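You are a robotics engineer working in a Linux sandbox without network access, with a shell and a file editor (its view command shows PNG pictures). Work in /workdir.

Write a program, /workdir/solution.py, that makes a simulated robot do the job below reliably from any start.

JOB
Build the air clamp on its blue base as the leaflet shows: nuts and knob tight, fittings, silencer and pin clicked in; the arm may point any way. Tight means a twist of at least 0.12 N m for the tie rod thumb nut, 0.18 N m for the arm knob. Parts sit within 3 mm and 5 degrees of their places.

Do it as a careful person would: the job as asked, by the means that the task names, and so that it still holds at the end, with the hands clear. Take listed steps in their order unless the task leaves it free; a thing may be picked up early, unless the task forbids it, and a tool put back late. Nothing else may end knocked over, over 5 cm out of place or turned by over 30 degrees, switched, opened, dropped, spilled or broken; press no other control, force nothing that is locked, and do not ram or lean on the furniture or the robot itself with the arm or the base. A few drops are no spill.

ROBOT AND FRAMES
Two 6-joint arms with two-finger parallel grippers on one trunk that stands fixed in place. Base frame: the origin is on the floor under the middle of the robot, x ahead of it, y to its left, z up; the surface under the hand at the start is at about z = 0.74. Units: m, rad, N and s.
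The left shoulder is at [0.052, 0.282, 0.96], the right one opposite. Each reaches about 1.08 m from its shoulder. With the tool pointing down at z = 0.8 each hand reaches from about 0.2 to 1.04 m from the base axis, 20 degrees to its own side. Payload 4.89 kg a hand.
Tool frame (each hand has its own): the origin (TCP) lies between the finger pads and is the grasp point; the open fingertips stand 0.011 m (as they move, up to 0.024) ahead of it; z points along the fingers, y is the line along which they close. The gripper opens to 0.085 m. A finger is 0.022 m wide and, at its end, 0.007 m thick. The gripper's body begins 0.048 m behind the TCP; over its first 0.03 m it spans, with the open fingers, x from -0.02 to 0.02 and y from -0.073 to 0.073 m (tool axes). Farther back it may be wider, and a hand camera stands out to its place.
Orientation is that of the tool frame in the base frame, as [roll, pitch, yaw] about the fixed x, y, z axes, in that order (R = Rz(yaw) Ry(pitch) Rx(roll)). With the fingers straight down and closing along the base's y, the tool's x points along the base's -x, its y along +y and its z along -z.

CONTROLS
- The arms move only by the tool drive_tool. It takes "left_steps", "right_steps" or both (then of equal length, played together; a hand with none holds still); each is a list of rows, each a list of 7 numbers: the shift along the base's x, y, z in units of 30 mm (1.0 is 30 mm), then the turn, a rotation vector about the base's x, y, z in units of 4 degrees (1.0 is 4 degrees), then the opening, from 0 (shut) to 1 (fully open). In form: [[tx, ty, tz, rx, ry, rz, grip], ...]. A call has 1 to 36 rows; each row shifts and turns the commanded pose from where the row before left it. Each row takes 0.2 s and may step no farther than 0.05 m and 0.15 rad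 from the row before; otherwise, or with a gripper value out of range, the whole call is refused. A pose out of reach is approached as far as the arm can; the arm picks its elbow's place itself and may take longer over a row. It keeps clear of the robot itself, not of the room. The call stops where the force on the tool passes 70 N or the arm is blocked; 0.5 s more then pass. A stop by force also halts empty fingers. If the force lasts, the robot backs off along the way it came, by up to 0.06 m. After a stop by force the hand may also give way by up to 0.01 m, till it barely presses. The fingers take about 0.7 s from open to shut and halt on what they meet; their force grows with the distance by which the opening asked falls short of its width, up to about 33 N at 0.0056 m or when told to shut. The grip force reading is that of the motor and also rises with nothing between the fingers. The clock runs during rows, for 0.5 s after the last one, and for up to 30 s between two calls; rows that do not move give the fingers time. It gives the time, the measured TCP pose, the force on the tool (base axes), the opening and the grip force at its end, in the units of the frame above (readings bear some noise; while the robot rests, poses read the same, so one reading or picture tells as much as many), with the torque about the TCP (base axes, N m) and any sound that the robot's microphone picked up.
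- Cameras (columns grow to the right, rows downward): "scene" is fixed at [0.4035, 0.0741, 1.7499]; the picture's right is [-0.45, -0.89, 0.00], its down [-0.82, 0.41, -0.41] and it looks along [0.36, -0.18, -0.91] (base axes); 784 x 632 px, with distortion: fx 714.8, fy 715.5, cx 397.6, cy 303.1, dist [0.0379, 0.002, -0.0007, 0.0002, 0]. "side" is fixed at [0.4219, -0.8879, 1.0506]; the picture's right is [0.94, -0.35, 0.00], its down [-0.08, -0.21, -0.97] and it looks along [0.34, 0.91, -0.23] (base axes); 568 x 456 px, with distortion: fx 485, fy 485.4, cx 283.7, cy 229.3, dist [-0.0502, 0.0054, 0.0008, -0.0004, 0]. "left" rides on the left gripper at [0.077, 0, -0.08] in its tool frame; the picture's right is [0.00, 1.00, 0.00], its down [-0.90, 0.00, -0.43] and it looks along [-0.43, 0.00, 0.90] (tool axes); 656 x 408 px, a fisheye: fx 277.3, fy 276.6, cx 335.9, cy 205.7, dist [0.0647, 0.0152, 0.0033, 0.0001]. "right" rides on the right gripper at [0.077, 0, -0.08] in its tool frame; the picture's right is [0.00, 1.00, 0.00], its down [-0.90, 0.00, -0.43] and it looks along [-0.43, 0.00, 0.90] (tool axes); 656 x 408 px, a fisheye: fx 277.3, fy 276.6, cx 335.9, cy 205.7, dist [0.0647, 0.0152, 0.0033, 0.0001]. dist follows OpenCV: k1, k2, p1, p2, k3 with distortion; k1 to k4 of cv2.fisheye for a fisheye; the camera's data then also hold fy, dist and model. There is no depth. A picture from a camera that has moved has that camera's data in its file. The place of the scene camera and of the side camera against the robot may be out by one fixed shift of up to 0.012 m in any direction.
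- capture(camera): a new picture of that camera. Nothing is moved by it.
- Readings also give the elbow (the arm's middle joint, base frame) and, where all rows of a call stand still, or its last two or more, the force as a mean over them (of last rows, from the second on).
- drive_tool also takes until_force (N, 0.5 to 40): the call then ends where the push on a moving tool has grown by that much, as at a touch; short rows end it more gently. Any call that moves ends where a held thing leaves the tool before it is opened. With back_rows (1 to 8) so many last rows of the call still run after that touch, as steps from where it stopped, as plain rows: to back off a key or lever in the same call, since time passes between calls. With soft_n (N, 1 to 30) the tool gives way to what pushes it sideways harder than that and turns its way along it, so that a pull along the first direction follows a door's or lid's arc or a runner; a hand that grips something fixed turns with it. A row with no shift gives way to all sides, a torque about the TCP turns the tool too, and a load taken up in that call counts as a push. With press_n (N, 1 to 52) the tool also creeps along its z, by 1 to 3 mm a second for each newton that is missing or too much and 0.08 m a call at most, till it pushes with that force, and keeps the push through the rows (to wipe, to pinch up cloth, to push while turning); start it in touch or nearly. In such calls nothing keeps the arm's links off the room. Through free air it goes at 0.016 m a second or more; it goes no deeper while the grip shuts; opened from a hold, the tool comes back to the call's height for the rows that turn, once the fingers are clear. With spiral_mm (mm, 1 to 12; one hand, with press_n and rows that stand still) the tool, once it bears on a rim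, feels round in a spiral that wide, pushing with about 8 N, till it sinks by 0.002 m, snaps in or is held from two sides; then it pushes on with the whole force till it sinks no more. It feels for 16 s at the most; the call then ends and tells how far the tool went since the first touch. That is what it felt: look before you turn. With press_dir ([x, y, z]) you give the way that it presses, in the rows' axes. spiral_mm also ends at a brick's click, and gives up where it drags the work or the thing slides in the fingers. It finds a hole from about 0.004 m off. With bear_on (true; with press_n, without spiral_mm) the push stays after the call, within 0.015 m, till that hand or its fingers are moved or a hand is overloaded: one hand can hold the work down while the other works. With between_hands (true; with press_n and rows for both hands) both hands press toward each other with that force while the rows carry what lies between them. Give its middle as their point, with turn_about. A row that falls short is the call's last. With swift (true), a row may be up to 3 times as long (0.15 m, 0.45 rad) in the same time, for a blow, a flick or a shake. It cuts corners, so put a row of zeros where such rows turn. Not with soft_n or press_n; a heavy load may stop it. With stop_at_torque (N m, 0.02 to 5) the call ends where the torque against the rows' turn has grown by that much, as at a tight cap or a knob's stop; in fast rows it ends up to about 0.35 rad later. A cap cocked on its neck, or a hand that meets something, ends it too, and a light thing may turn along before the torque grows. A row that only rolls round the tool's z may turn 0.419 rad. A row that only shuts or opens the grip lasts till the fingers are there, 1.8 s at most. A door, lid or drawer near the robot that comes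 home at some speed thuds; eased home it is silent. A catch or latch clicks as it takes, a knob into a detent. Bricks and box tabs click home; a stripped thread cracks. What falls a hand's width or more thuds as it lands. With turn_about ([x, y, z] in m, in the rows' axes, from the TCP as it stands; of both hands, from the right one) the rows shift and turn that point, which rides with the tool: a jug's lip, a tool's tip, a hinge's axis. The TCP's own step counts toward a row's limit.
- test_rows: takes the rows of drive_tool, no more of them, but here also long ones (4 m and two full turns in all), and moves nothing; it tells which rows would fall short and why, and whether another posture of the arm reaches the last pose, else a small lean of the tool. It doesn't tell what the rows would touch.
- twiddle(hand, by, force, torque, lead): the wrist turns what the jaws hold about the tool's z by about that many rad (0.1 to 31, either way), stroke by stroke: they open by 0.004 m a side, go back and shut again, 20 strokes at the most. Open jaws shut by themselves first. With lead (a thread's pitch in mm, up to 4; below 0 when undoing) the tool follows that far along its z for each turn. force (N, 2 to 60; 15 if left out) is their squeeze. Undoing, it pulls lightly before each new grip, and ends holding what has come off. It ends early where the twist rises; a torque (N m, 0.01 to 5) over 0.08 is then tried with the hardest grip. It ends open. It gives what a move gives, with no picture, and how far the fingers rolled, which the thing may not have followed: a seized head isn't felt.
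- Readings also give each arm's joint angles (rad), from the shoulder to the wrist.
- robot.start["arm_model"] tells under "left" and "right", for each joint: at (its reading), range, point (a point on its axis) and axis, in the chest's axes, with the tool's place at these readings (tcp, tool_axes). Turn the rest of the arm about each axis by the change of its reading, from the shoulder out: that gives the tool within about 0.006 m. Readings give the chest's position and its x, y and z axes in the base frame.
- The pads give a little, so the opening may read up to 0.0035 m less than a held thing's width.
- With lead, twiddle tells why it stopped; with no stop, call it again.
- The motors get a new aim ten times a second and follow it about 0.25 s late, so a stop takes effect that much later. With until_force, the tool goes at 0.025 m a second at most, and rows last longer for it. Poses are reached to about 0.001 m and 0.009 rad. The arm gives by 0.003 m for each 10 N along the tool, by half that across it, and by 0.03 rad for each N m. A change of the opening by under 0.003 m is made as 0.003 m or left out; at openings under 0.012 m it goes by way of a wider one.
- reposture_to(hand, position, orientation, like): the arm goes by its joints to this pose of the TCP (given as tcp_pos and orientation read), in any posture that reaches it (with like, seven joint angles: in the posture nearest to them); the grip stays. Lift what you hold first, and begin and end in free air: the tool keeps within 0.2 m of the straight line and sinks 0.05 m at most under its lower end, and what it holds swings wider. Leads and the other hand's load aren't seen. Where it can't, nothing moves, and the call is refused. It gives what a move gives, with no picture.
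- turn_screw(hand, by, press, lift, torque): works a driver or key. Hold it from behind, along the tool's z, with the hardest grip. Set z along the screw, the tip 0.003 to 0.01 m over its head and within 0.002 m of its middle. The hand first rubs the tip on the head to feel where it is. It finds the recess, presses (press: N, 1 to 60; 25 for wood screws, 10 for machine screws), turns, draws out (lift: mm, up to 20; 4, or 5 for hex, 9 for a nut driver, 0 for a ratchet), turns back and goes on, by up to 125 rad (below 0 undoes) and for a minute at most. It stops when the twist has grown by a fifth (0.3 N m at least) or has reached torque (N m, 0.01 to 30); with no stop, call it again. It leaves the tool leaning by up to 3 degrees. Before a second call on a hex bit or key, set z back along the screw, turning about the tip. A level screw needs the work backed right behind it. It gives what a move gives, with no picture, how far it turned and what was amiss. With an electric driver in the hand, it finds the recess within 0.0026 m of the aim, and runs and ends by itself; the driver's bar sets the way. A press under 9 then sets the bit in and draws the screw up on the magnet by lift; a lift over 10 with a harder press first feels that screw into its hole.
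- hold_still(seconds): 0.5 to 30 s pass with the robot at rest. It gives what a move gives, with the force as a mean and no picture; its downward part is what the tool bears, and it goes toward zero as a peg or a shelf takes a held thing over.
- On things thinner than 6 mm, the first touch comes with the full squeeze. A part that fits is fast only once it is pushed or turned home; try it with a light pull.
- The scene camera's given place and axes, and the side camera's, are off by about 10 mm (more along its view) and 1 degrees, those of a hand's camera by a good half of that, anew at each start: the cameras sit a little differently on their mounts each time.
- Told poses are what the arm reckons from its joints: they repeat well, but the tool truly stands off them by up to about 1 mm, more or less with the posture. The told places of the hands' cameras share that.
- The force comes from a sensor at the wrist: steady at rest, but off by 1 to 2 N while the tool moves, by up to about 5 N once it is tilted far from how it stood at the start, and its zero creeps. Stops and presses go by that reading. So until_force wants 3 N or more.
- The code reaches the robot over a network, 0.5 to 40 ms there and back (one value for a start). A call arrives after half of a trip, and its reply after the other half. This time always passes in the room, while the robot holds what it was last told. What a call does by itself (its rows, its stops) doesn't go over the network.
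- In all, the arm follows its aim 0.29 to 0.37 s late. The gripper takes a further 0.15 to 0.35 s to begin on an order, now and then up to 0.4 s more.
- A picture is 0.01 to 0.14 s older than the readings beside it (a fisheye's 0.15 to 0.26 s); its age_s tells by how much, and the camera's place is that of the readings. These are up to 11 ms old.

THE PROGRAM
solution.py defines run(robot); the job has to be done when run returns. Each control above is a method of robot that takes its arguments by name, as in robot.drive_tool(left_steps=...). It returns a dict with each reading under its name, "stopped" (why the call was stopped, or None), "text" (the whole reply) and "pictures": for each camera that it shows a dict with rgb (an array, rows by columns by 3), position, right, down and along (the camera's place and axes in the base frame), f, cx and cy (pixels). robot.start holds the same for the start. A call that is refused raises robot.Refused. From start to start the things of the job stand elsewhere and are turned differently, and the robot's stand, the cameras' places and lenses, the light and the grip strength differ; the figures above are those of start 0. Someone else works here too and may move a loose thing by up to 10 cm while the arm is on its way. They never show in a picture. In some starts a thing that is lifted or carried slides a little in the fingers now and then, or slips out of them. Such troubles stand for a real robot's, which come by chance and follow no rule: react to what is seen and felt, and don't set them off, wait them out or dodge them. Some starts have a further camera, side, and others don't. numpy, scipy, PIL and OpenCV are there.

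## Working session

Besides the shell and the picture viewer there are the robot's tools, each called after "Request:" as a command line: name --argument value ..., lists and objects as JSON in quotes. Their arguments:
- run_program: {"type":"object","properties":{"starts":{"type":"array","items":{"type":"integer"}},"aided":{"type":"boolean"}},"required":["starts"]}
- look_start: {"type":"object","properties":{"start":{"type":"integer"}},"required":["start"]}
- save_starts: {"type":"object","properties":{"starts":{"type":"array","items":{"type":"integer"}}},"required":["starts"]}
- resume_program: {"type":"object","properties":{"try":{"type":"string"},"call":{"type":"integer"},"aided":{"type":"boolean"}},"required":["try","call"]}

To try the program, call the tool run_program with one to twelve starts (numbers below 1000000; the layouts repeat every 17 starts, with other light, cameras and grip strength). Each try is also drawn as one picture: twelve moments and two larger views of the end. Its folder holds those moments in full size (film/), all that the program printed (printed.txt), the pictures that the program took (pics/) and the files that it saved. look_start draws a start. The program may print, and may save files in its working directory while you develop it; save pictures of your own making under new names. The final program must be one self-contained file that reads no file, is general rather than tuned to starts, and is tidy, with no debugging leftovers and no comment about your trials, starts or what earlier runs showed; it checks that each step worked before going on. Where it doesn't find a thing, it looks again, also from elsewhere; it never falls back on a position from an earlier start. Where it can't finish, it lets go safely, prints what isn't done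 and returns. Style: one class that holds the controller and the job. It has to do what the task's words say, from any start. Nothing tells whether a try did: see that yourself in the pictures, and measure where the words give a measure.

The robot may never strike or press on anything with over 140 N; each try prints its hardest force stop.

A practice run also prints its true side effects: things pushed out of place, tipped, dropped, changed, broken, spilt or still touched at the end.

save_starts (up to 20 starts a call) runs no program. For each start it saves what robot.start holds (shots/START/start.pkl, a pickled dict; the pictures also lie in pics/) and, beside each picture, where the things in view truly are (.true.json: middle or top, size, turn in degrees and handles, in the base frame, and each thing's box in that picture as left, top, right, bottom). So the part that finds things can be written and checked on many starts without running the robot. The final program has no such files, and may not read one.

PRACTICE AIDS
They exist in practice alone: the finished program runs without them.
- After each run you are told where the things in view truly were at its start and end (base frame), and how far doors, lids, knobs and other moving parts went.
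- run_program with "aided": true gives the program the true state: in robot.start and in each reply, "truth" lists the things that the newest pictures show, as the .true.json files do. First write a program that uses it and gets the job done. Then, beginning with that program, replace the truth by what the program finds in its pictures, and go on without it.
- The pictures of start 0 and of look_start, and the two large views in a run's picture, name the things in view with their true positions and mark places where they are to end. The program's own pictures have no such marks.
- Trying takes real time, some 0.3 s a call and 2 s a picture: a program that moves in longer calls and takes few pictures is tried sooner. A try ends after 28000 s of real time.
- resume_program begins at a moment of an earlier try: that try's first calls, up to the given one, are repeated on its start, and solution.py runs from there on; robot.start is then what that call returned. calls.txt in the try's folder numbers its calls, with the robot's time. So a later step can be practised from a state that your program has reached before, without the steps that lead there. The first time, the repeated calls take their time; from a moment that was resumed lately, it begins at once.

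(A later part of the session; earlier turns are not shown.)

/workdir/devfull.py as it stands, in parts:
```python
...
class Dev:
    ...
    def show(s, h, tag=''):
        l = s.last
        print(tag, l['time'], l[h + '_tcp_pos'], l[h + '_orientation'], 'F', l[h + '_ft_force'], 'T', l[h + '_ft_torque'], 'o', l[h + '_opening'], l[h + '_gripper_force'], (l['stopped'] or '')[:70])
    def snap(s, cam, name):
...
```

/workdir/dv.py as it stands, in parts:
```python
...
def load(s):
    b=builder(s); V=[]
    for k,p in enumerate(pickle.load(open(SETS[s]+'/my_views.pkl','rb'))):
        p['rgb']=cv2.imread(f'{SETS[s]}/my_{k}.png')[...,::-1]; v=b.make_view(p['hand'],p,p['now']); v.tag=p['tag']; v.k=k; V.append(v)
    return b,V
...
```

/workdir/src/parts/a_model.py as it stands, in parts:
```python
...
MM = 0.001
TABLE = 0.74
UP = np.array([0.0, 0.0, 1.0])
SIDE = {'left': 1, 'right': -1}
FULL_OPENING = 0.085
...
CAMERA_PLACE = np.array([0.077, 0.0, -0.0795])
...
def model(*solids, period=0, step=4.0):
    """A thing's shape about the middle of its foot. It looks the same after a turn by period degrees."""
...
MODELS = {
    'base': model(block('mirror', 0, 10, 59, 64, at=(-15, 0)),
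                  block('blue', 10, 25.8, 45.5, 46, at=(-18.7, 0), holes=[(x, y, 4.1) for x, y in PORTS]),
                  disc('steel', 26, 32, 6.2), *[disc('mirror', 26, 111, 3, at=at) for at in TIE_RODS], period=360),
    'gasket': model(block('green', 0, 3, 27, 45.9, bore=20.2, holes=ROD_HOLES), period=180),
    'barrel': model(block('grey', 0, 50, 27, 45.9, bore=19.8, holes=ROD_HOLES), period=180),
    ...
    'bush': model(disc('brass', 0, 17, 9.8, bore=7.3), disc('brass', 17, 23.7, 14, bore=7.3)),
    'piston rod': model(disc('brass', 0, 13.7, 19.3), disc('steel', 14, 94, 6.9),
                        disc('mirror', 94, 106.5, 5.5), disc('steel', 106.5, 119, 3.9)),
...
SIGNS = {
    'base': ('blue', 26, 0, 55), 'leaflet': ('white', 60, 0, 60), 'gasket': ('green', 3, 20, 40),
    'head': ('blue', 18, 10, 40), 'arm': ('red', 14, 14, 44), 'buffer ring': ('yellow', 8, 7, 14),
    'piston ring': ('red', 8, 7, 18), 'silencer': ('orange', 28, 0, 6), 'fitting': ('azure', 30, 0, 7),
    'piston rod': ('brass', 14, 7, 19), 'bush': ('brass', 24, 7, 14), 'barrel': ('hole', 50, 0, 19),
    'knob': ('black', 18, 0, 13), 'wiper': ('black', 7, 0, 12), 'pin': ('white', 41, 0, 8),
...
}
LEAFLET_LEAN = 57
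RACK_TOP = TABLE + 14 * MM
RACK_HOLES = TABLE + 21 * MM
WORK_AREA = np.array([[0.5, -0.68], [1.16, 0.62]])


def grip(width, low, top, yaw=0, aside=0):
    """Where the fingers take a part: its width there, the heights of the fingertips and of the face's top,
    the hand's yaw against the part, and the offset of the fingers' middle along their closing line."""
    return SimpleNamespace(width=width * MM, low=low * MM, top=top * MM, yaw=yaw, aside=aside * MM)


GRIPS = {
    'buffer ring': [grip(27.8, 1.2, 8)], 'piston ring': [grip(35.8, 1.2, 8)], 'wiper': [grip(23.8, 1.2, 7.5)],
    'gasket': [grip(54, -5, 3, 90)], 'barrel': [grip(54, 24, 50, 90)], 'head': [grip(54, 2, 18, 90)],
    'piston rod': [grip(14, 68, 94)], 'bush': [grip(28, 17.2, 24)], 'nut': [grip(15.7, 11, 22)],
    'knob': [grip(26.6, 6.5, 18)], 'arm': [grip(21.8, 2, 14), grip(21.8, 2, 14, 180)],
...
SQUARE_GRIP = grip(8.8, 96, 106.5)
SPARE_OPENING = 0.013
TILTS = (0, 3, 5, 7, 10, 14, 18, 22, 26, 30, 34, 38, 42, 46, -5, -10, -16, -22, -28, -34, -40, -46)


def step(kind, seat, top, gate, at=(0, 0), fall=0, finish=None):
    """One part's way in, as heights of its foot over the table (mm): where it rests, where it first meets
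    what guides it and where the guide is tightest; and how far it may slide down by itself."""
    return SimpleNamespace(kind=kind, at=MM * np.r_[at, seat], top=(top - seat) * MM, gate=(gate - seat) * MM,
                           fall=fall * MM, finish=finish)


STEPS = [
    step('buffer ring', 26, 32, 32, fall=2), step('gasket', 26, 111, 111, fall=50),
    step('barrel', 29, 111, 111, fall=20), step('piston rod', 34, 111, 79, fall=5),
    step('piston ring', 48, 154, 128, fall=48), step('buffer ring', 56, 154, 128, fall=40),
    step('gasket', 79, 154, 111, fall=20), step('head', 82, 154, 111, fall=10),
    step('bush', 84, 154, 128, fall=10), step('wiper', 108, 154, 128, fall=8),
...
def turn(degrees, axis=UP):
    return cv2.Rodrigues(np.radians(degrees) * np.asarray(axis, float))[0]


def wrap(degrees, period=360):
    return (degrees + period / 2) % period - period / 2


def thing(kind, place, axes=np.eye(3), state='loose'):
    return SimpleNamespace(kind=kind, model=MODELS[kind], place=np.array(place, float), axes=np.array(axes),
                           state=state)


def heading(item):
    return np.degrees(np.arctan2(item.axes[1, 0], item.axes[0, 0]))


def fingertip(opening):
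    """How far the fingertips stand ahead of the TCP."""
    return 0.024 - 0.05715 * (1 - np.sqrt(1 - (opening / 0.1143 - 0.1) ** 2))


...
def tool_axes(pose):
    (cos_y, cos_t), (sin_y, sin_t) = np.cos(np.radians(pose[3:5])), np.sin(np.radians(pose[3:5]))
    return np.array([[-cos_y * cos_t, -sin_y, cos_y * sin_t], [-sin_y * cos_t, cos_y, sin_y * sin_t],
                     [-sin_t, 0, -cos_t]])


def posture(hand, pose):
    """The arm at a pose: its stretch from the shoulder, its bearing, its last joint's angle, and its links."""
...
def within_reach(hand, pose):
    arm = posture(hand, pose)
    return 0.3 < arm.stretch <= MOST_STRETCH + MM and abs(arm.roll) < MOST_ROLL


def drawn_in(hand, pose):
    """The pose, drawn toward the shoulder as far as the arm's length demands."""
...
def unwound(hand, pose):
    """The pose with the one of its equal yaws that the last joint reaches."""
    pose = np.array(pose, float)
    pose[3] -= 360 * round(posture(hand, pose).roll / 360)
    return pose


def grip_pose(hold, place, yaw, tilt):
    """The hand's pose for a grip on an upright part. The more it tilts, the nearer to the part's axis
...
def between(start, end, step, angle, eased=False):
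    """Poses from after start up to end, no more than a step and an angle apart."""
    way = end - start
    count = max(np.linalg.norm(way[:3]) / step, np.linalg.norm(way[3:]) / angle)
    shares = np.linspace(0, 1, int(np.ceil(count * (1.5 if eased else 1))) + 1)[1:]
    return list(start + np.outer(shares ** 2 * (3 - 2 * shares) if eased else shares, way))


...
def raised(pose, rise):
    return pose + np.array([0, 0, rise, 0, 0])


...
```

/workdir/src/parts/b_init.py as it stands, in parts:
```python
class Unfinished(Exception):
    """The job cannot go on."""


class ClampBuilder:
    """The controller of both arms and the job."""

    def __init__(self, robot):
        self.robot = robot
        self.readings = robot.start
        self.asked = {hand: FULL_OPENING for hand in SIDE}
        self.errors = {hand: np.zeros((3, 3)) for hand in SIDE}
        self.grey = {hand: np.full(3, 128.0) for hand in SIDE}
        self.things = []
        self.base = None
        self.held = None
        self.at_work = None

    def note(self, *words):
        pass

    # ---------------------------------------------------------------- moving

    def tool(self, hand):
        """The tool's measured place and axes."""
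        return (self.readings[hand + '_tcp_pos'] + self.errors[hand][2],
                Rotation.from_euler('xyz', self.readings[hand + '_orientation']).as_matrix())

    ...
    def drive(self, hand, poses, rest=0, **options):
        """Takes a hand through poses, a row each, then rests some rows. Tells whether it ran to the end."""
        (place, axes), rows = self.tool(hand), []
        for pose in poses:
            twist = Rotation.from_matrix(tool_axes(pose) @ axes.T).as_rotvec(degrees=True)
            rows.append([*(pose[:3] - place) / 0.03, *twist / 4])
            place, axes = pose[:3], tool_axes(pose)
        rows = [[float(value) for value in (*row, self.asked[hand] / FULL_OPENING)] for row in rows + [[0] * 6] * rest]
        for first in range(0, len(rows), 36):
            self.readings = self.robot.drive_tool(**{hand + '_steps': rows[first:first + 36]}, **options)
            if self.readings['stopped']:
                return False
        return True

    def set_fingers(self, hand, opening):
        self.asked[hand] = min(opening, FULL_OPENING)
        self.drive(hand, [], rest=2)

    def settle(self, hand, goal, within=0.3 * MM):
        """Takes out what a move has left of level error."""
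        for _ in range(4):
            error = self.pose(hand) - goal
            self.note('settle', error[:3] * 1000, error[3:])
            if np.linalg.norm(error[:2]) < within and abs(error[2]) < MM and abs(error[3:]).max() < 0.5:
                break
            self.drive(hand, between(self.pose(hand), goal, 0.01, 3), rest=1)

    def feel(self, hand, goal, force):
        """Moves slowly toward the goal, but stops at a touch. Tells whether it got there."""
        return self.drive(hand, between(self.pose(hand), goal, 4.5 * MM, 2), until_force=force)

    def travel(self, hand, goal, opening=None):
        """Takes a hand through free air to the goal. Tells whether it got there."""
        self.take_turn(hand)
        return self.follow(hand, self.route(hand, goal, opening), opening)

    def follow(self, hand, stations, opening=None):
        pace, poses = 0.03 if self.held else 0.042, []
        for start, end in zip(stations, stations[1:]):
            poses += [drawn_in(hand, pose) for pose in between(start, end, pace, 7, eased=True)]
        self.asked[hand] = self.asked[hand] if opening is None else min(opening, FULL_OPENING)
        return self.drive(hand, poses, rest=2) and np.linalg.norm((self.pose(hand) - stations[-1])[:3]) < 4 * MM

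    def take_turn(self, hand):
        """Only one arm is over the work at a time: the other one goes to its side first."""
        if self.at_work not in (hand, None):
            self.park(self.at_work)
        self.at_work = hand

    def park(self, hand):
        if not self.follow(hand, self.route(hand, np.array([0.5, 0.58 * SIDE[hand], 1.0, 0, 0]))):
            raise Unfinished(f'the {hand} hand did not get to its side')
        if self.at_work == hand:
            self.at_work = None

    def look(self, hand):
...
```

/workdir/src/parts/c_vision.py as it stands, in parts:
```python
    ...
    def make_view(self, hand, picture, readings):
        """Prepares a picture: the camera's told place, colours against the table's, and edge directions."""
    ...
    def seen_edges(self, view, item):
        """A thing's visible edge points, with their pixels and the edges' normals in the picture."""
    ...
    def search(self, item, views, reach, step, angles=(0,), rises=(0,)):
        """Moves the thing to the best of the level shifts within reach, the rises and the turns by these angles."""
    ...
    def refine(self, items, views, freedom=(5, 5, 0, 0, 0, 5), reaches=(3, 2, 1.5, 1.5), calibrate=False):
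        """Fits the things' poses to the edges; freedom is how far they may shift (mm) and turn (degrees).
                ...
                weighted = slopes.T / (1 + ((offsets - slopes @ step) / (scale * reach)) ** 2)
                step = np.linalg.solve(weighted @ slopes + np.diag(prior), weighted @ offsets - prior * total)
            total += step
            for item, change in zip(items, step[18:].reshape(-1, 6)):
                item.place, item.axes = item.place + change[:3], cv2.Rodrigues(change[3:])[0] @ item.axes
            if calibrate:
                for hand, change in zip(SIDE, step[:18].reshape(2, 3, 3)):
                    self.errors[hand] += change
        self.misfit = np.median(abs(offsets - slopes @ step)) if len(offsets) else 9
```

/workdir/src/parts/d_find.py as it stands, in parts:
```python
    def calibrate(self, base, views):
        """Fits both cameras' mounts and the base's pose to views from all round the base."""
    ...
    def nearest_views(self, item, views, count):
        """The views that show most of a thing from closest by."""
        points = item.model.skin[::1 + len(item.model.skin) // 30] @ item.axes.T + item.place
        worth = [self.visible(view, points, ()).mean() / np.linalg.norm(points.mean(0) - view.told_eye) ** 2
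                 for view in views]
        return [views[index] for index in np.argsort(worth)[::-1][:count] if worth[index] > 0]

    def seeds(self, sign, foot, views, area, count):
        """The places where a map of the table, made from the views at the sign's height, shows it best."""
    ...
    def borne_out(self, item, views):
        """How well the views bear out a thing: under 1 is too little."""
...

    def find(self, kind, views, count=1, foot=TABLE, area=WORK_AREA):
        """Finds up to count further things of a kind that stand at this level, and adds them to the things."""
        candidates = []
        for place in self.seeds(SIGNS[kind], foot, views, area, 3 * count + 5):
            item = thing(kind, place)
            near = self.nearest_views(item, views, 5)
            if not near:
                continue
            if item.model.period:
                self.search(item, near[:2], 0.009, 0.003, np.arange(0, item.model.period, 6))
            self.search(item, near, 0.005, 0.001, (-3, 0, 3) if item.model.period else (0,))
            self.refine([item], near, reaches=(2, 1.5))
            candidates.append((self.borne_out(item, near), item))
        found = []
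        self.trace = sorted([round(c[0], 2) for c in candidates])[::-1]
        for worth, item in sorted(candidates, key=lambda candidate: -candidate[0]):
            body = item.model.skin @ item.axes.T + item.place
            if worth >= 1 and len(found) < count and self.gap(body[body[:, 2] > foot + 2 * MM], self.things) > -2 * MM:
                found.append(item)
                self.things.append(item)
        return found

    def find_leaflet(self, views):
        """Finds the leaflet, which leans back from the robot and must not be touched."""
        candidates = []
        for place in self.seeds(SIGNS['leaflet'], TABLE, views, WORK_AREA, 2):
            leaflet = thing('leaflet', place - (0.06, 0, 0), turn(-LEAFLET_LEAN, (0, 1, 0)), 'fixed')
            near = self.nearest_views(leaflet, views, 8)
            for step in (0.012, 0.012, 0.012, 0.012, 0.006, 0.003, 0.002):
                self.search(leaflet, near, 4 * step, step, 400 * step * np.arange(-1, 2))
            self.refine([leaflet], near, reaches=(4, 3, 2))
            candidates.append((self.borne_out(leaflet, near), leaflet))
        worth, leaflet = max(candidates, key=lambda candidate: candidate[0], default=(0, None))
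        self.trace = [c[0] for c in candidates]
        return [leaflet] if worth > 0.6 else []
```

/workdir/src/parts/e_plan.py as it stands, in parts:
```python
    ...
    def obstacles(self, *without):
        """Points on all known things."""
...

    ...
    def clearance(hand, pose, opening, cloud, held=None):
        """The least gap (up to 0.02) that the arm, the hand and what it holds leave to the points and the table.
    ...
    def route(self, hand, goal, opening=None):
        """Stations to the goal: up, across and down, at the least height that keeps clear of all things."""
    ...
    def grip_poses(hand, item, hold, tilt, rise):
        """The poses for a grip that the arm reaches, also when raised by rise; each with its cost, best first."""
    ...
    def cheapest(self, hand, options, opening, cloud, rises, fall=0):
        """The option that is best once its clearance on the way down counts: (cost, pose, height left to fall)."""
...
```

```bash
cd /workdir; cat runs/016_start0/printed.txt | cut -c1-600 | head -20; echo; cat runs/019_start0/printed.txt | cut -c1-420 | tail -14; echo; tail -8 runs/016_start0/calls.txt | cut -c1-300; grep -h -i -o "stopped[^']*left the[^']*" runs/*/calls.txt runs/*/printed.txt | head -3; grep -h -i "slip\|left the\|lost" runs/*/calls.txt runs/*/printed.txt | cut -c1-300 | head -5
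```

```text
tw 366.8 [0.8451, -0.0962, 0.8777] [-3.136, 0.005, 0.716] F [-0.5, -0.1, -0.2] T [0.0, -0.08, -0.01] o 0.0245 0.1 
   TEXT ['stops so far: 1', 'fingers rolled: 14.992', 'strokes: 6']
   WHERE {'name': 'tie rod thumb nut', 'centre': [0.845, -0.096, 0.854], 'yaw': -109.0, 'tilt': 0, 'foot_top_z': [0.843, 0.865]}
['stopped', 'text', 'time', 'stops so far', 'fingers rolled', 'strokes', 'truth', 'pictures'] [0.232, 0.99, 0.0, 0.77, 1.751, 1.569, 2.658]
tw 429.2 [0.8449, -0.0966, 0.876] [-3.135, -0.007, 1.426] F [0.0, -0.5, 0.0] T [0.06, 0.0, 0.0] o 0.0239 0.1 
   TEXT ['stops so far: 1', 'fingers rolled: 14.992', 'strokes: 6']
   WHERE {'name': 'tie rod thumb nut', 'centre': [0.845, -0.096, 0.852], 'yaw': 105.0, 'tilt': 0, 'foot_top_z': [0.841, 0.863]}
['stopped', 'text', 'time', 'stops so far', 'fingers rolled', 'strokes', 'truth', 'pictures'] [0.23, 0.986, 0.0, 0.778, 1.761, 1.56, 1.946]
tw 475.2 [0.8454, -0.0964, 0.8754] [3.136, -0.014, 3.139] F [0.1, -0.2, 0.6] T [0.01, 0.01, -0.01] o 0.0229 0.0 the twist at the wrist rose to the torque asked for
   TEXT ['stops so far: 1', 'fingers rolled: 7.313', 'strokes: 5', 'stopped: the twist at the wrist rose to the torque asked for']
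   WHERE {'name': 'tie rod thumb nut', 'centre': [0.845, -0.096, 0.851], 'yaw': 21.0, 'tilt': 0, 'foot_top_z': [0.84, 0.862]}
['stopped', 'text', 'time', 'stops so far', 'fingers rolled', 'strokes', 'truth', 'pictures'] [0.23, 0.993, 0.0, 0.766, 1.747, 1.562, 0.232]

 634.7 [0.8508, 0.0136, 0.8839] [3.14, 1.052, 1.745] F [0.5, -0.1, 0.1] T [0.04, 0.0, -0.05] o 0.0248 0.2 
   TEXT ['stops so far: 1', 'fingers rolled: 18.151', 'strokes: 7']
   WHERE {'name': 'arm knob', 'centre': [0.863, -0.06, 0.895], 'yaw': 45.0, 'tilt': 0, 'foot_top_z': [0.886, 0.904]}
   WHERE {'name': 'clamp arm', 'centre': [0.859, -0.031, 0.873], 'yaw': 98.0, 'tilt': 4, 'foot_top_z': [0.863, 0.883]}
tw 699.5 [0.8643, -0.0594, 0.9128] [-3.131, 0.01, 0.71] F [-0.2, -0.6, -0.1] T [0.08, -0.03, -0.01] o 0.0415 0.0 
 699.5 [0.8508, 0.0136, 0.8839] [3.14, 1.052, 1.745] F [0.7, -0.3, 0.3] T [0.08, 0.02, -0.07] o 0.0248 0.0 
   TEXT ['stops so far: 1', 'fingers rolled: 15.708', 'strokes: 6']
   WHERE {'name': 'arm knob', 'centre': [0.864, -0.06, 0.892], 'yaw': -128.0, 'tilt': 0, 'foot_top_z': [0.883, 0.901]}
   WHERE {'name': 'clamp arm', 'centre': [0.859, -0.031, 0.874], 'yaw': 99.0, 'tilt': 3, 'foot_top_z': [0.864, 0.883]}
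tw 737.6 [0.8625, -0.0598, 0.9128] [-3.133, -0.012, 1.857] F [-0.3, 0.0, 0.1] T [-0.03, -0.04, -0.01] o 0.0409 0.2 the twist at the wrist rose to the torque asked for
 737.6 [0.8508, 0.0136, 0.8839] [3.14, 1.052, 1.745] F [0.3, 0.0, 0.1] T [0.04, -0.01, -0.04] o 0.0248 0.0 the twist at the wrist rose to the torque asked for
   TEXT ['stops so far: 1', 'fingers rolled: 5.027', 'strokes: 4', 'stopped: the twist at the wrist rose to the torque asked for']
   WHERE {'name': 'arm knob', 'centre': [0.863, -0.06, 0.891], 'yaw': -101.0, 'tilt': 0, 'foot_top_z': [0.882, 0.9]}
   WHERE {'name': 'clamp arm', 'centre': [0.858, -0.031, 0.875], 'yaw': 100.0, 'tilt': 0, 'foot_top_z': [0.868, 0.882]}

197 313.1 s drive_tool
198 313.2 s capture
199 366.8 s twiddle
200 366.8 s capture
201 429.2 s twiddle
202 429.2 s capture
203 475.2 s twiddle
204 475.2 s capture
stopped in row 4 (left hand): the held thing left the tool; the comman
stopped in row 4 (left hand): the held thing left the tool; the commanded pose is now the measured one
stopped in row 8 (left hand): the held thing left the tool; the comman
 82.1 [0.9521, 0.0751, 0.8332] [3.138, 0.38, -3.11] F [-0.4, -0.9, -0.7] T [0.12, -0.09, 0.04] o 0.0484 0.0 stopped in row 4 (left hand): the held thing left the tool; the comman
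   TEXT ['stopped in row 4 (left hand): the held thing left the tool; the commanded pose is now the measured one']
 75.5 [0.9518, 0.0752, 0.9241] [3.14, 0.381, -3.11] F [-0.2, -0.6, -0.7] T [0.07, -0.08, 0.03] o 0.044 0.0 stopped in row 8 (left hand): the held thing left the tool; the comman
 88.4 [0.9555, 0.0692, 0.8574] [-3.102, 0.405, -3.095] F [-0.8, -0.5, -0.6] T [0.06, -0.14, 0.03] o 0.0344 0.1 stopped in row 4 (left hand): the held thing left the tool; the comman
 101.7 [0.9503, 0.0779, 0.8347] [3.12, 0.372, -3.134] F [-0.8, -0.5, -0.7] T [0.08, -0.15, 0.01] o 0.044 0.9 stopped in row 5 (left hand): the held thing left the tool; the comman
```

```bash
cd /workdir; python - <<'EOF'
import re
p='src/parts/b_init.py'; s=open(p).read()
s=s.replace('''class Unfinished(Exception):
    """The job cannot go on."""


class ClampBuilder:
    """The controller of both arms and the job."""
''','''class ClampBuilder:
    """The controller of both arms and the job. A step that fails raises RuntimeError with its reason."""
''')
s=s.replace('''    def note(self, *words):
        pass

''','')
s=s.replace('''            twist = Rotation.from_matrix(tool_axes(pose) @ axes.T).as_rotvec(degrees=True)
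            rows.append([*(pose[:3] - place) / 0.03, *twist / 4])
            place, axes = pose[:3], tool_axes(pose)
''','''            shift, twist = pose[:3] - place, Rotation.from_matrix(tool_axes(pose) @ axes.T).as_rotvec(degrees=True)
            count = 1 + int(max(np.linalg.norm(shift) / 0.049, np.linalg.norm(twist) / 8.4))
            rows += [np.r_[shift / 0.03, twist / 4] / count] * count
            place, axes = pose[:3], tool_axes(pose)
''')
s=s.replace('''            self.readings = self.robot.drive_tool(**{hand + '_steps': rows[first:first + 36]}, **options)
            if self.readings['stopped']:
                return False
        return True
''','''            self.readings = self.robot.drive_tool(**{hand + '_steps': rows[first:first + 36]}, **options)
            self.track_held()
            if self.readings['stopped']:
                return False
        return True

    def track_held(self):
        """Keeps the held part's pose up to date, and notices when it has left the fingers."""
        if self.held:
            item, (place, axes) = self.held.item, self.tool(self.held.hand)
            item.place, item.axes = place + axes @ self.held.offset, axes @ self.held.axes
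            if self.opening(self.held.hand) < self.held.width - 3 * MM or 'left the tool' in self.readings['text']:
                item.state, self.held = 'lost', None
                self.things = [other for other in self.things if other is not item]
                self.lost.append(item)
                raise RuntimeError(f'the {item.kind} slipped out of the fingers')
''')
s=s.replace('''        self.things = []
''','''        self.things = []
        self.lost = []
''')
s=s.replace('''        """Takes a hand through free air to the goal. Tells whether it got there."""
        self.take_turn(hand)
        return self.follow(hand, self.route(hand, goal, opening), opening)

    def follow(self, hand, stations, opening=None):
        pace, poses = 0.03 if self.held else 0.042, []
''','''        """Takes a hand through free air to the goal. The other arm goes to its side first."""
        if self.at_work not in (hand, None):
            self.park(self.at_work)
        self.at_work = hand
        self.follow(hand, self.route(hand, goal, opening), opening)

    def follow(self, hand, stations, opening=None):
        pace, poses = 0.03 if self.held else 0.042, []
''')
s=s.replace('''        return self.drive(hand, poses, rest=2) and np.linalg.norm((self.pose(hand) - stations[-1])[:3]) < 4 * MM

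    def take_turn(self, hand):
        """Only one arm is over the work at a time: the other one goes to its side first."""
        if self.at_work not in (hand, None):
            self.park(self.at_work)
        self.at_work = hand

    def park(self, hand):
        if not self.follow(hand, self.route(hand, np.array([0.5, 0.58 * SIDE[hand], 1.0, 0, 0]))):
            raise Unfinished(f'the {hand} hand did not get to its side')
        if self.at_work == hand:
            self.at_work = None
''','''        if not self.drive(hand, poses, rest=2) or np.linalg.norm((self.pose(hand) - stations[-1])[:3]) > 5 * MM:
            raise RuntimeError(f'the {hand} hand was held up on its way')

    def park(self, hand):
        self.follow(hand, self.route(hand, np.array([0.5, 0.58 * SIDE[hand], 1.0, 0, 0])))
        if self.at_work == hand:
            self.at_work = None

    def clear_above(self, hand, pose, *openings):
        """The first pose from this one upward that is in reach and well clear of all things."""
        cloud, pose = self.obstacles(), drawn_in(hand, pose)
        while pose[2] < 1.1 and min(self.clearance(hand, pose, width, cloud) for width in openings) < 0.012:
            pose = drawn_in(hand, raised(pose, 0.01))
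        return pose

    def withdraw(self, hand):
        """Lifts an open hand straight out from between the things."""
        start = self.pose(hand)
        top = self.clear_above(hand, raised(start, 0.03), 0, self.opening(hand), FULL_OPENING)
        self.follow(hand, [start, np.r_[start[:2], top[2:]], top] if within_reach(hand, np.r_[start[:2], top[2:]])
                    else [start, drawn_in(hand, raised(start, 0.02)), top])
''')
open(p,'w').write(s)
p='src/parts/e_plan.py'; s=open(p).read()
s=s.replace("raise Unfinished(","raise RuntimeError(")
open(p,'w').write(s)
p='src/parts/a_model.py'; s=open(p).read()
s=s.replace("'barrel': [grip(54, 24, 50, 90)], 'head': [grip(54, 2, 18, 90)],","'head': [grip(54, 2, 18, 90)],\n    'barrel': [grip(54, 24, 50, 90), grip(29.4, 32, 50, 0, 31.2), grip(29.4, 32, 50, 0, -31.2)],")
s=s.replace('''WORK_AREA = np.array([[0.5, -0.68], [1.16, 0.62]])
''','''WORK_AREA = np.array([[0.5, -0.68], [1.16, 0.62]])
STAGING_AREA = np.array([[0.66, -0.4], [0.8, 0.34]])

# The loose parts in the order in which they are looked for, with the level that they stand at.
FEET = {'gasket': RACK_TOP, 'silencer': RACK_HOLES, 'fitting': RACK_HOLES, **dict.fromkeys(
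    ('head', 'arm', 'buffer ring', 'piston ring', 'piston rod', 'bush', 'barrel', 'knob', 'wiper', 'pin', 'nut'), TABLE)}

# Views of a spot: the hand's yaw against its arm's bearing, its tilt, and the camera's height over the spot.
RING = ((-150, -25, 0.235), (-95, -5, 0.215), (-50, 15, 0.195), (0, 25, 0.175), (0, 0, 0.215), (50, 15, 0.195),
        (95, -5, 0.215), (150, -25, 0.235))
GLANCES = ((0, 0, 0.2), (60, 5, 0.2), (-60, 5, 0.2))
''')
open(p,'w').write(s)
EOF
cat > src/parts/f_job.py <<'EOF'
    # ---------------------------------------------------------------- looking round

    def view_from(self, hand, eye, yaw, tilt):
        """Takes a picture with the camera at the eye, or as near to it as reach and room allow."""
        pose = np.r_[eye, yaw, tilt]
        pose[:3] -= tool_axes(pose) @ CAMERA_PLACE
        self.travel(hand, self.clear_above(hand, pose, FULL_OPENING), FULL_OPENING)
        return self.look(hand)

    def sweep(self, hand, shift=0.0):
        """Pictures of a hand's half of the table."""
        side, lanes = SIDE[hand], np.array([0.52, 0.37, 0.22, 0.07]) - shift
        return ([self.view_from(hand, (0.67 - shift / 2, side * y, 1.01), 0, 0) for y in lanes]
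                + [self.view_from(hand, (0.91, side * y, 1.03), -150 * side, -15) for y in lanes[::-1]])

    def circle(self, hand, spot, ring):
        """Pictures of a spot from several sides, taken one by one."""
        for turned, tilt, height in ring:
            yaw = posture(hand, np.r_[spot, 0, 0]).bearing + turned * SIDE[hand]
            eye = spot + height * (UP - np.tan(np.radians(tilt + 15)) * turn(yaw)[:, 0])
            yield self.view_from(hand, eye, yaw, tilt)

    def survey(self):
        """Finds the base, calibrates the cameras on it, and finds all other things."""
        self.park('right')
        views = []
        for shift in (0, 0.07):
            views += self.sweep('left', shift) + self.sweep('right', shift)
            for seed in self.seeds(SIGNS['base'], TABLE, views, WORK_AREA, 2):
                base = thing('base', seed + (0.0187, 0, 0), state='fixed')
                self.things = [base]
                for hand in ('right', 'left'):
                    views += self.circle(hand, seed + 0.026 * UP, RING)
                near = [view for view in views if np.linalg.norm(view.told_eye - base.place) < 0.45
                        and len(self.seen_edges(view, base)[0]) > 90]
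                self.calibrate(base, near)
                self.note('base', base.place * 1000, heading(base), self.borne_out(base, near))
                if self.borne_out(base, near) >= 1:
                    self.base = base
                    return self.take_stock(views)
                self.things, self.errors = [], {hand: np.zeros((3, 3)) for hand in SIDE}
        raise RuntimeError('the base was not found')

    def take_stock(self, views):
        """Finds the parts, their racks and the leaflet, and looks again for what is missing."""
        for shift in (None, 0.07):
            if shift:
                views = self.sweep('left', shift) + self.sweep('right', shift)
            if not self.of_kind('leaflet'):
                self.things += self.find_leaflet(views)
            for kind, foot in FEET.items():
                if self.missing(kind):
                    self.find(kind, views, self.missing(kind), foot)
                    self.add_racks()
            self.refine([item for item in self.things if item.kind not in ROUGHLY_MODELLED], views,
                        reaches=(2, 1.5, 1.5), calibrate=True)
            self.note('stock', {kind: self.missing(kind) for kind in FEET if self.missing(kind)}, self.errors)
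            if self.of_kind('leaflet') and not any(map(self.missing, FEET)):
                break

    def add_racks(self):
        """Each rack lies under its pair of parts."""
        for kind in ('gasket', 'fitting'):
            pair = self.of_kind(kind)
            if len(pair) == 2 and not self.of_kind(kind + ' rack'):
                (x, y, _), middle = pair[1].place - pair[0].place, (pair[0].place + pair[1].place) / 2
                self.things.append(thing(kind + ' rack', (*middle[:2], TABLE), turn(np.degrees(np.arctan2(y, x))), 'fixed'))

    def of_kind(self, kind, state=None):
        return [item for item in self.things if item.kind == kind and state in (None, item.state)]

    def missing(self, kind):
        return sum(step.kind == kind for step in STEPS) - len(self.of_kind(kind))

    def confirm(self, item, view):
        """Fits a thing to a new picture. Tells whether it is still there, within a few mm."""
        before = item.place, item.axes
        self.search(item, [view], 0.004, 0.001)
        self.refine([item], [view], reaches=(2, 1.5))
        worth = self.borne_out(item, [view])
        self.note('confirm', item.kind, round(worth, 2), (item.place - before[0]) * 1000, heading(item))
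        if worth < 1:
            item.place, item.axes = before
        return worth >= 1

    def lose(self, item):
        self.things = [other for other in self.things if other is not item]
        self.lost.append(item)

    def find_lost(self):
        """Looks for the parts that are not where they were: first round there, then all over the table."""
        while self.lost:
            item = self.lost[0]
            spot, hand = np.r_[item.place[:2], TABLE], 'left' if item.place[1] > -0.02 else 'right'
            views, area = list(self.circle(hand, spot, GLANCES)), spot[:2] + np.array([[-0.16], [0.16]])
            if not any(self.find(item.kind, views, 1, foot, area) for foot in {TABLE, FEET[item.kind]}):
                views += self.sweep('left') + self.sweep('right')
                if not any(self.find(item.kind, views, 1, foot) for foot in {TABLE, FEET[item.kind]}):
                    raise RuntimeError(f'the {item.kind} was not found again')
            self.note('found again', item.kind, item.place, self.things[-1].place)
            self.lost.pop(0)

    # ---------------------------------------------------------------- handling parts

    def take(self, item, plan):
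        """Looks at a part from just above, grips it and lifts it."""
        hand, hold, opening = plan.hand, plan.hold, plan.hold.width + SPARE_OPENING
        self.travel(hand, self.clear_above(hand, raised(plan.take, 0.045), opening), opening)
        planned = heading(item)
        if not self.confirm(item, self.look(hand)):
            self.lose(item)
            raise RuntimeError(f'the {item.kind} is not where it was')
        turned = wrap(heading(item) - planned) if item.model.period else 0
        pose = grip_pose(hold, item.place, plan.take[3] + turned, plan.take[4])
        self.travel(hand, drawn_in(hand, raised(pose, 0.03)))
        if not self.feel(hand, pose, 4) and self.pose(hand)[2] > pose[2] + 2 * MM:
            raise RuntimeError(f'the fingers met something over the {item.kind}')
        self.settle(hand, pose)
        self.set_fingers(hand, 0)
        self.note('gripped', item.kind, self.opening(hand) * 1000, hold.width * 1000)
        if not -4.5 * MM < self.opening(hand) - hold.width < 2 * MM:
            raise RuntimeError(f'the fingers missed the {item.kind}')
        (place, axes), pose = self.tool(hand), self.pose(hand)
        if item.model.period:
            item.axes = turn(wrap(pose[3] - hold.yaw - heading(item), item.model.period)) @ item.axes
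        offset = (item.place - place) @ axes
        offset[1] = -hold.aside
        self.held = SimpleNamespace(item=item, hand=hand, hold=hold, width=self.opening(hand), offset=offset,
                                    axes=axes.T @ item.axes, seen=0)
        self.held.seen = self.slide_seen()
        if not self.drive(hand, between(pose, raised(pose, 0.015), 5 * MM, 2)):
            raise RuntimeError(f'the {item.kind} does not come up')

    def slide_seen(self):
        """How far below its reckoned place a picture shows the held part."""
        item, view = self.held.item, self.look(self.held.hand)
        self.track_held()
        level = item.place[2]
        self.study(item, view)
        self.search(item, [view], 0, 1, rises=MM * np.arange(-12, 3, 0.5))
        self.refine([item], [view], freedom=(0, 0, 3, 0, 0, 0), reaches=(1.5, 1.5))
        slide = level - item.place[2] if self.borne_out(item, [view]) >= 0.7 else self.held.seen
        self.note('slide', item.kind, slide * 1000, self.borne_out(item, [view]))
        self.track_held()
        return slide

    def allow_for_slide(self):
        seen = self.slide_seen()
        if seen - self.held.seen > MM:
            self.held.offset = self.held.offset - (seen - self.held.seen) * self.tool(self.held.hand)[1][2]

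    def holding_at(self, place, pose):
        """The hand's pose, turned as this one, that holds the held part's foot at a place."""
        return np.r_[place - tool_axes(pose) @ self.held.offset, pose[3:]]

    def release(self, state):
        hand, item = self.held.hand, self.held.item
        item.state, self.held = state, None
        self.set_fingers(hand, self.opening(hand) + 0.009)

    def set_down(self, axes):
        """Stands the held part on a free spot of the table, turned as given, where it is easy to take."""
        item, hand, hold = self.held.item, self.held.hand, self.held.hold
        cloud, tilt = self.obstacles(item), self.pose(hand)[4]
        spots = np.array(list(itertools.product(*(np.arange(low, high, 0.02) for low, high in STAGING_AREA.T))))
        room = cdist(spots, cloud[::3, :2]).min(1) - item.model.radius
        way = np.linalg.norm(spots - item.place[:2], axis=1) + np.linalg.norm(spots - self.base.place[:2], axis=1)
        for spot in spots[np.argsort(way - 12 * np.minimum(room, 0.05))][:12]:
            target = thing(item.kind, (*spot, TABLE), axes)
            options = self.grip_poses(hand, target, hold, tilt, 0.02)
            pose = self.cheapest(hand, options, hold.width + SPARE_OPENING, cloud, (0, 0.012, 0.03))[1]
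            if pose is not None:
                self.travel(hand, self.holding_at(target.place + 0.02 * UP, pose))
                self.feel(hand, self.holding_at(target.place - 3 * MM * UP, pose), 3)
                item.place[2] = TABLE
                self.release('loose')
                return self.withdraw(hand)
        raise RuntimeError(f'there is no free spot for the {item.kind}')

    def insert(self, step, target, plan):
        """Lowers the held part along its guide. Where it bears on a rim, it pecks round for the way in."""
        hand, item, force = plan.hand, self.held.item, 8 if self.held.item.kind in ('barrel', 'piston rod') else 4

        def at(rise, aside=(0, 0)):
            return self.holding_at(target.place + (*aside, rise), plan.put)

        self.travel(hand, drawn_in(hand, at(step.top + 0.012)))
        self.allow_for_slide()
        pecks, aside = iter(PECKS), np.zeros(2)
        stages = sorted({step.top + 3 * MM, step.gate + 3 * MM}, reverse=True)
        for rise in [rise for rise in stages if rise > plan.short] + [plan.short or -3 * MM]:
            while not self.feel(hand, at(rise, aside), force):
                left = item.place[2] - target.place[2]
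                self.note('touch', item.kind, left * 1000, (item.place - target.place) * 1000, self.readings[hand + '_ft_force'])
                if left < max(2.5 * MM, min(step.fall, step.gate - 0.01)):
                    return
                aside = next(pecks, None)
                if aside is None:
                    self.drive(hand, between(self.pose(hand), at(step.top + 0.012), 5 * MM, 2))
                    raise RuntimeError(f'the {item.kind} does not go in')
                self.drive(hand, [raised(self.pose(hand), 2.5 * MM), at(left + 2.5 * MM, aside)], rest=1)
                self.settle(hand, at(left + 2.5 * MM, aside))
            if rise in stages:
                self.settle(hand, at(rise, aside))
        self.note('no touch', item.kind, (item.place - target.place) * 1000)

    def height_seen(self, item, view):
        """How far over its seat a picture shows a built part; None if it does not show it."""
        seat = item.place
        self.search(item, [view], 0.5 * MM, 0.5 * MM, rises=MM * np.arange(-4, 50))
        rise, worth = item.place[2] - seat[2], self.borne_out(item, [view])
        self.note('seated', item.kind, rise * 1000, round(worth, 2))
        item.place = seat
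        return rise if worth >= 0.8 else None

    def check_seated(self, hand, item):
        for view in itertools.chain([self.look(hand)], self.circle(hand, item.place, GLANCES)):
            rise = self.height_seen(item, view)
            if rise is not None and rise < 3 * MM:
                return
        self.note('NOT SEATED', item.kind)

    def screw(self, hand, item, torque, lead):
        """Twirls a nut or knob that rests on its thread until it is tight."""
        rolled, start = 0, self.pose(hand)[2]
        self.held = None
        item.state = 'built'
        while rolled < 90:
            self.readings = self.robot.twiddle(hand=hand, by=20, force=15, torque=torque, lead=lead)
            self.asked[hand] = self.opening(hand)
            rolled += self.readings['fingers rolled']
            self.note('twiddle', rolled, (start - self.pose(hand)[2]) * 1000, self.readings['stopped'])
            if self.readings['stopped']:
                break
        item.place = item.place - 6 * MM * UP
        if 'torque asked for' not in (self.readings['stopped'] or ''):
            self.note('NOT TIGHT', item.kind)

    def click(self, hand, item):
        """Presses a push fit home."""
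        for force in (20, 26, 32):
            self.drive(hand, [], rest=8, press_n=force, press_dir=[0, 0, -1])
            self.note('press', force, item.place * 1000, self.readings.get('heard'))
            if 'snap' in self.readings.get('heard', ''):
                break
        else:
            self.note('NO CLICK', item.kind)
        self.drive(hand, [raised(self.pose(hand), 0.5 * MM)])

    # ---------------------------------------------------------------- the job

    def screwing_hand(self):
        """The hand that stands most upright over the base."""
        return min(SIDE, key=lambda hand: posture(hand, np.r_[self.base.place + 0.17 * UP, 0, 0]).stretch)

    def target_of(self, step):
        """A step's part in its place. The arm points away from the hand that screws the knob on."""
        target = thing(step.kind, self.base.place + self.base.axes @ step.at, self.base.axes, 'built')
        if step.kind == 'arm':
            target.axes = turn(-100 * SIDE[self.screwing_hand()])
            target.place += 29 * MM * target.axes[:, 0]
        if step.kind == 'pin':
            target.place += 61 * MM * self.of_kind('arm')[0].axes[:, 0]
        return target

    def clear_shadow(self):
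        """Sets out in front those parts that the finished stack would bar the way to."""
        for item in [item for item in self.things if item.state == 'loose' and item.place[2] < RACK_HOLES - MM]:
            last = max(index for index, step in enumerate(STEPS) if step.kind == item.kind)
            if np.linalg.norm(item.place - self.base.place) > 0.17 or item.place[0] < self.base.place[0] - 0.03:
                continue
            present, earlier = self.things, {step.kind for step in STEPS[:last]} - {item.kind}
            self.things = ([other for other in present if other.kind not in earlier]
                           + [self.target_of(step) for step in STEPS[:last]])
            barred = not self.plan(item)
            self.things = present
            plan = barred and self.plan(item)
            if plan:
                self.note('shadowed', item.kind)
                self.take(item, plan)
                self.set_down(self.base.axes)

    def choose(self, step, target):
        """The loose part that is best to take for a step, and the plan for it. If no grip serves both
        for taking it and for its place, it is stood on the table in between."""
        hands = (self.screwing_hand(),) if step.kind == 'knob' else tuple(SIDE)
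        for _ in range(3):
            items = self.of_kind(step.kind, 'loose')
            tilts = [tilt for tilt in TILTS if step.finish != 'screw' or abs(tilt) <= 7]
            plans = [(self.plan(item, target, step.top, step.fall, hands, tilts), item) for item in items]
            if any(plan for plan, _ in plans):
                return min(((plan, item) for plan, item in plans if plan), key=lambda pair: pair[0].cost)
            plan, item = next(((plan, item) for item in items if (plan := self.plan(item))), (None, None))
            if not plan:
                break
            self.note('relay', item.kind, vars(plan))
            self.take(item, plan)
            self.set_down(target.axes)
        raise RuntimeError(f'no {step.kind} can be taken')

    def align_square(self, yaw):
        """Pinches the rod's square, which spins freely, and turns it to this yaw."""
        hand, rod = self.screwing_hand(), self.of_kind('piston rod')[0]
        yaw = wrap(yaw - posture(hand, np.r_[rod.place, 0, 0]).bearing, 90) + posture(hand, np.r_[rod.place, 0, 0]).bearing
        tilt = next(tilt for tilt in TILTS if within_reach(hand, raised(grip_pose(SQUARE_GRIP, rod.place, yaw, tilt), 0.005)))
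        for turned in (20, -10, 35):
            first, last = (grip_pose(SQUARE_GRIP, rod.place, yaw + angle, tilt) for angle in (turned, 0))
            self.travel(hand, drawn_in(hand, raised(first, 0.03)), 0.024)
            self.feel(hand, first, 4)
            self.set_fingers(hand, 0)
            self.drive(hand, between(self.pose(hand), last, 5 * MM, 4), rest=2)
            width = self.opening(hand)
            self.note('square', width * 1000)
            self.set_fingers(hand, 0.024)
            self.withdraw(hand)
            if 6 * MM < width < 9.6 * MM:
                return
        raise RuntimeError("the rod's square does not turn into line")

    def fork_arm(self, hand, arm):
        """Puts a hand's open fingers on both sides of the arm, so that it cannot turn with the knob."""
        pose = unwound(hand, np.r_[0, 0, 0, heading(arm) + 180, 60])
        pose[:3] = arm.place + 26 * MM * arm.axes[:, 0] + 4 * MM * UP - fingertip(0.025) * tool_axes(pose)[:, 2]
        outside = pose + np.r_[0.04 * arm.axes[:, 0] + 0.04 * UP, 0, 0]
        self.follow(hand, self.route(hand, outside, 0.05), 0.05)
        self.feel(hand, pose, 5)
        self.set_fingers(hand, 0.025)
        return outside

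    def mount(self, step):
        """Takes a part, brings it to its place and makes it fast."""
        target = self.target_of(step)
        if step.kind == 'arm':
            self.align_square(heading(target))
        plan, item = self.choose(step, target)
        self.note('plan', item.kind, item.place, vars(plan))
        self.take(item, plan)
        self.insert(step, target, plan)
        hand = plan.hand
        if step.kind == 'knob':
            other = next(other for other in SIDE if other != hand)
            self.held, item.state = None, 'built'
            outside = self.fork_arm(other, self.of_kind('arm')[0])
            self.screw(hand, item, 0.28, 1.25)
            self.set_fingers(other, 0.05)
            self.follow(other, [self.pose(other), outside])
            self.park(other)
        elif step.kind == 'nut':
            self.screw(hand, item, 0.19, 1.0)
        else:
            if step.finish:
                self.click(hand, item)
            self.release('built')
            item.place, item.axes = target.place, target.axes
        self.withdraw(hand)
        if step.kind == 'knob':
            self.measure_arm(hand)
        self.check_seated(hand, item)

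    def measure_arm(self, hand):
        """Finds which way the arm points now that it is clamped."""
        arm = self.of_kind('arm')[0]
        views = list(self.circle(hand, arm.place, GLANCES))
        pivot, axes, fits = arm.place - 29 * MM * arm.axes[:, 0], arm.axes, []
        for angle in np.arange(-12, 12.1, 0.5):
            arm.axes = turn(angle) @ axes
            arm.place = pivot + 29 * MM * arm.axes[:, 0]
            fits.append((self.borne_out(arm, views), angle))
        arm.axes = turn(max(fits)[1]) @ axes
        arm.place = pivot + 29 * MM * arm.axes[:, 0]
        self.note('arm', max(fits), heading(arm))

    def free_hand(self):
        """After a mishap: what is held is set down, and the hand goes up."""
        if self.held:
            self.set_down(self.base.axes)
        elif self.at_work:
            self.set_fingers(self.at_work, max(self.asked[self.at_work], self.opening(self.at_work) + 0.009))
            self.withdraw(self.at_work)

    def persist(self, action, *arguments):
        """Tries an action several times, and puts things right in between."""
        for attempt in range(4, -1, -1):
            try:
                self.find_lost()
                return action(*arguments)
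            except RuntimeError as trouble:
                self.note('TROUBLE', trouble)
                if not attempt:
                    raise
                self.free_hand()

    def build(self):
        try:
            if not self.base:
                self.survey()
                self.persist(self.clear_shadow)
            while self.done < len(STEPS):
                self.mark()
                self.persist(self.mount, STEPS[self.done])
                self.done += 1
            print('The air clamp is built.')
        except RuntimeError as trouble:
            print(f'Stopped, as {trouble}. Not done:', ', '.join(step.kind for step in STEPS[self.done:]))
            self.free_hand()
        if self.at_work:
            self.park(self.at_work)


def run(robot):
    ClampBuilder(robot).build()
EOF
python - <<'EOF'
p='/workdir/src/parts/b_init.py'; s=open(p).read()
s=s.replace('''                item.state, self.held = 'lost', None
                self.things = [other for other in self.things if other is not item]
                self.lost.append(item)
''','''                self.held = None
                self.lose(item)
''').replace('''        self.at_work = None

    # ---''','''        self.at_work = None
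        self.done = 0

    # ---''')
open(p,'w').write(s)
p='/workdir/src/parts/a_model.py'; s=open(p).read()
s=s.replace('''LEAFLET_LEAN = 57
''','''ROUGHLY_MODELLED = ('piston rod', 'knob', 'fitting', 'silencer', 'pin', 'gasket rack', 'fitting rack', 'leaflet')
LEAFLET_LEAN = 57
''').replace('''SPARE_OPENING = 0.013
''','''SPARE_OPENING = 0.013
PECKS = [MM * radius * np.array([np.cos(angle), np.sin(angle)]) for radius, count in ((1.1, 6), (2.2, 10), (3.3, 14))
         for angle in np.arange(count) * 2 * np.pi / count]
''')
open(p,'w').write(s)
p='/workdir/src/parts/d_find.py'; s=open(p).read()
s=s.replace('''        points = item.model.skin[::1 + len(item.model.skin) // 30] @ item.axes.T + item.place
        worth =''','''        points = item.model.skin[::1 + len(item.model.skin) // 30] @ item.axes.T + item.place
        views = sorted(views, key=lambda view: np.linalg.norm(points.mean(0) - view.told_eye))[:3 * count]
        worth =''')
s=s.replace('''        candidates = []
        for place in self.seeds(SIGNS[kind], foot, views, area, 3 * count + 5):
            item = thing(kind, place)
            near = self.nearest_views(item, views, 5)
            if not near:
                continue
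            if item.model.period:
                self.search(item, near[:2], 0.009, 0.003, np.arange(0, item.model.period, 6))
            self.search(item, near, 0.005, 0.001, (-3, 0, 3) if item.model.period else (0,))
''','''        rough, candidates = [], []
        for place in self.seeds(SIGNS[kind], foot, views, area, 100 if kind == 'nut' else 2 * count + 5):
            item = thing(kind, place)
            near = self.nearest_views(item, views, 5)
            if near and item.model.period:
                rough.append((self.search(item, near[:2], 0.009, 0.003, np.arange(0, item.model.period, 6)), item, near))
            elif near:
                rough.append((self.search(item, near[:3], 0.004, 0.001), item, near))
        for _, item, near in sorted(rough, key=lambda candidate: -candidate[0])[:3 * count + 4]:
            self.search(item, near, 0.004, 0.001, (-3, 0, 3) if item.model.period else (0,))
''')
s=s.replace("        self.trace = sorted([round(c[0], 2) for c in candidates])[::-1]\n","        self.note('find', kind, sorted([round(c[0], 2) for c in candidates])[::-1])\n")
s=s.replace("        self.trace = [c[0] for c in candidates]\n","        self.note('leaflet', [c[0] for c in candidates], leaflet and leaflet.place)\n")
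open(p,'w').write(s)
p='/workdir/src/parts/c_vision.py'; s=open(p).read()
s=s.replace("        self.misfit = np.median(abs(offsets - slopes @ step)) if len(offsets) else 9\n","\n")
open(p,'w').write(s)
EOF
cat > src/dev_tail.py <<'EOF'


# ======================================================================= development harness
import pickle as _pk, time as _tm, traceback as _tb, os as _os, resource as _rs
np.set_printoptions(precision=3, suppress=True, linewidth=400)


class Spy:
    def __init__(s, robot, log, n=0):
        s.r, s.n, s.log, s.start, s.Refused, s.truth, s.t = robot, n, log, robot.start, robot.Refused, None, 0

    def __getattr__(s, name):
        f = getattr(s.r, name)

        def call(**kw):
            s.n += 1
            r = f(**kw)
            s.t = r.get('time', s.t)
            if name == 'capture':
                s.truth = r.get('truth')
            if r.get('stopped') and 'changed by as much' not in r['stopped'] or r.get('heard'):
                s.log('CALL', name, (r.get('stopped') or '')[:120], r.get('heard'))
            return r
        return call


class Dev(ClampBuilder):
    def __init__(s, robot):
        s.file, s.t0 = open('log.txt', 'w'), _tm.time()
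        super().__init__(Spy(robot, s.note))
        if RESUME:
            state = _pk.load(open(RESUME, 'rb'))
            s.robot.n = state.pop('n')
            vars(s).update(state)
            for item in s.things + s.lost:
                item.model = MODELS[item.kind]

    def note(s, *words):
        if words[0] == 'settle' and not VERBOSE:
            return
        if words[0] == 'route' and words[1] == 0:
            return
        text = ' '.join(f'{w:.2f}' if isinstance(w, float) else str(w).replace('\n', '') for w in words)
        print(f'[{s.robot.n} {s.robot.t:.0f}s r{_tm.time() - s.t0:.0f}]', text.replace('np.float64', '').replace('array', ''), file=s.file, flush=True)
        if words[0] in ('TROUBLE', 'NOT SEATED', 'NOT TIGHT', 'NO CLICK'):
            print(s.done, s.robot.n, text[:100])

    def mark(s):
        s.note('=== STEP', s.done, STEPS[s.done].kind, 'MB', _rs.getrusage(0).ru_maxrss // 1024)
        slim = lambda items: [SimpleNamespace(**{**vars(i), 'model': None}) for i in items]
        things = slim(s.things)
        _pk.dump(dict(n=s.robot.n, asked=s.asked, errors=s.errors, grey=s.grey, things=things, lost=slim(s.lost), base=things[0],
                      at_work=s.at_work, done=s.done), open(f'state{s.done}.pkl', 'wb'))
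        if s.done == STOP_AT:
            raise SystemExit

    def look(s, hand):
        picture = s.robot.capture(camera=hand)['pictures'][hand]
        n = s.robot.n
        cv2.imwrite(f'my_{n}.png', picture['rgb'][..., ::-1])
        _pk.dump(dict(hand=hand, picture={k: v for k, v in picture.items() if k != 'rgb'}, truth=s.robot.truth, errors=s.errors, grey=s.grey,
                      readings={k: v for k, v in s.readings.items() if k.startswith(hand)}, done=s.done,
                      held=s.held and next(i for i, t in enumerate(s.things) if t is s.held.item),
                      things=[(t.kind, t.place, t.axes, t.state) for t in s.things]), open(f'my_{n}.pkl', 'wb'))
        return s.make_view(hand, picture, s.readings)

    def true_of(s, item):
        T = [t for t in s.robot.truth or [] if item.kind.split()[-1] in t['name']]
        if T:
            t = min(T, key=lambda t: np.linalg.norm(np.array(t['centre']) - item.place))
            return t['name'], (np.r_[t['centre'][:2], t['foot_top_z'][0]] - item.place) * 1000, t.get('yaw'), t.get('tilt')

    def study(s, item, view):
        s.note('truth-est', s.true_of(item))

    def height_seen(s, item, view):
        s.note('truth-est', s.true_of(item))
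        return super().height_seen(item, view)


def run(robot):
    dev = Dev(robot)
    try:
        dev.build()
    except SystemExit:
        print('stopped at', STOP_AT)
    except Exception:
        print(_tb.format_exc()[-900:])
        dev.note(_tb.format_exc())
    print('calls', dev.robot.n, 'real', round(_tm.time() - dev.t0), 'cpu', round(_tm.process_time()))
EOF
cat > mk.py <<'EOF'
import sys,glob,re,pickle
src=''.join(open(f).read() for f in sorted(glob.glob('/workdir/src/parts/*.py')))
a=dict(x.split('=') for x in sys.argv[1:] if '=' in x)
if 'final' in sys.argv:
    out=''.join(l for l in src.splitlines(True) if not re.match(r'\s*self\.(note|study|mark)\(',l))
else:
    res=a.get('resume') and '/workdir/runs/'+a['resume'].split(':')[0]+'/state'+a['resume'].split(':')[1]+'.pkl'
    if res: print('call',pickle.load(open(res,'rb'))['n'])
    out=src+f"\n\nRESUME = {res!r}\nSTOP_AT = {a.get('stop',99)}\nVERBOSE = {a.get('v',0)}\n"+open('/workdir/src/dev_tail.py').read()
compile(out,'s','exec'); open('/workdir/solution.py','w').write(out); print(len(out.splitlines()),'lines')
EOF
python mk.py v=1; python -m pyflakes solution.py 2>&1 | head
(while true; do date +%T; ps -eo rss,pcpu,cmd --sort=-rss | head -4 | cut -c1-120; sleep 20; done > /tmp/ps.log 2>&1 &) 
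```

```text
1389 lines
python3.13: No module named pyflakes
```

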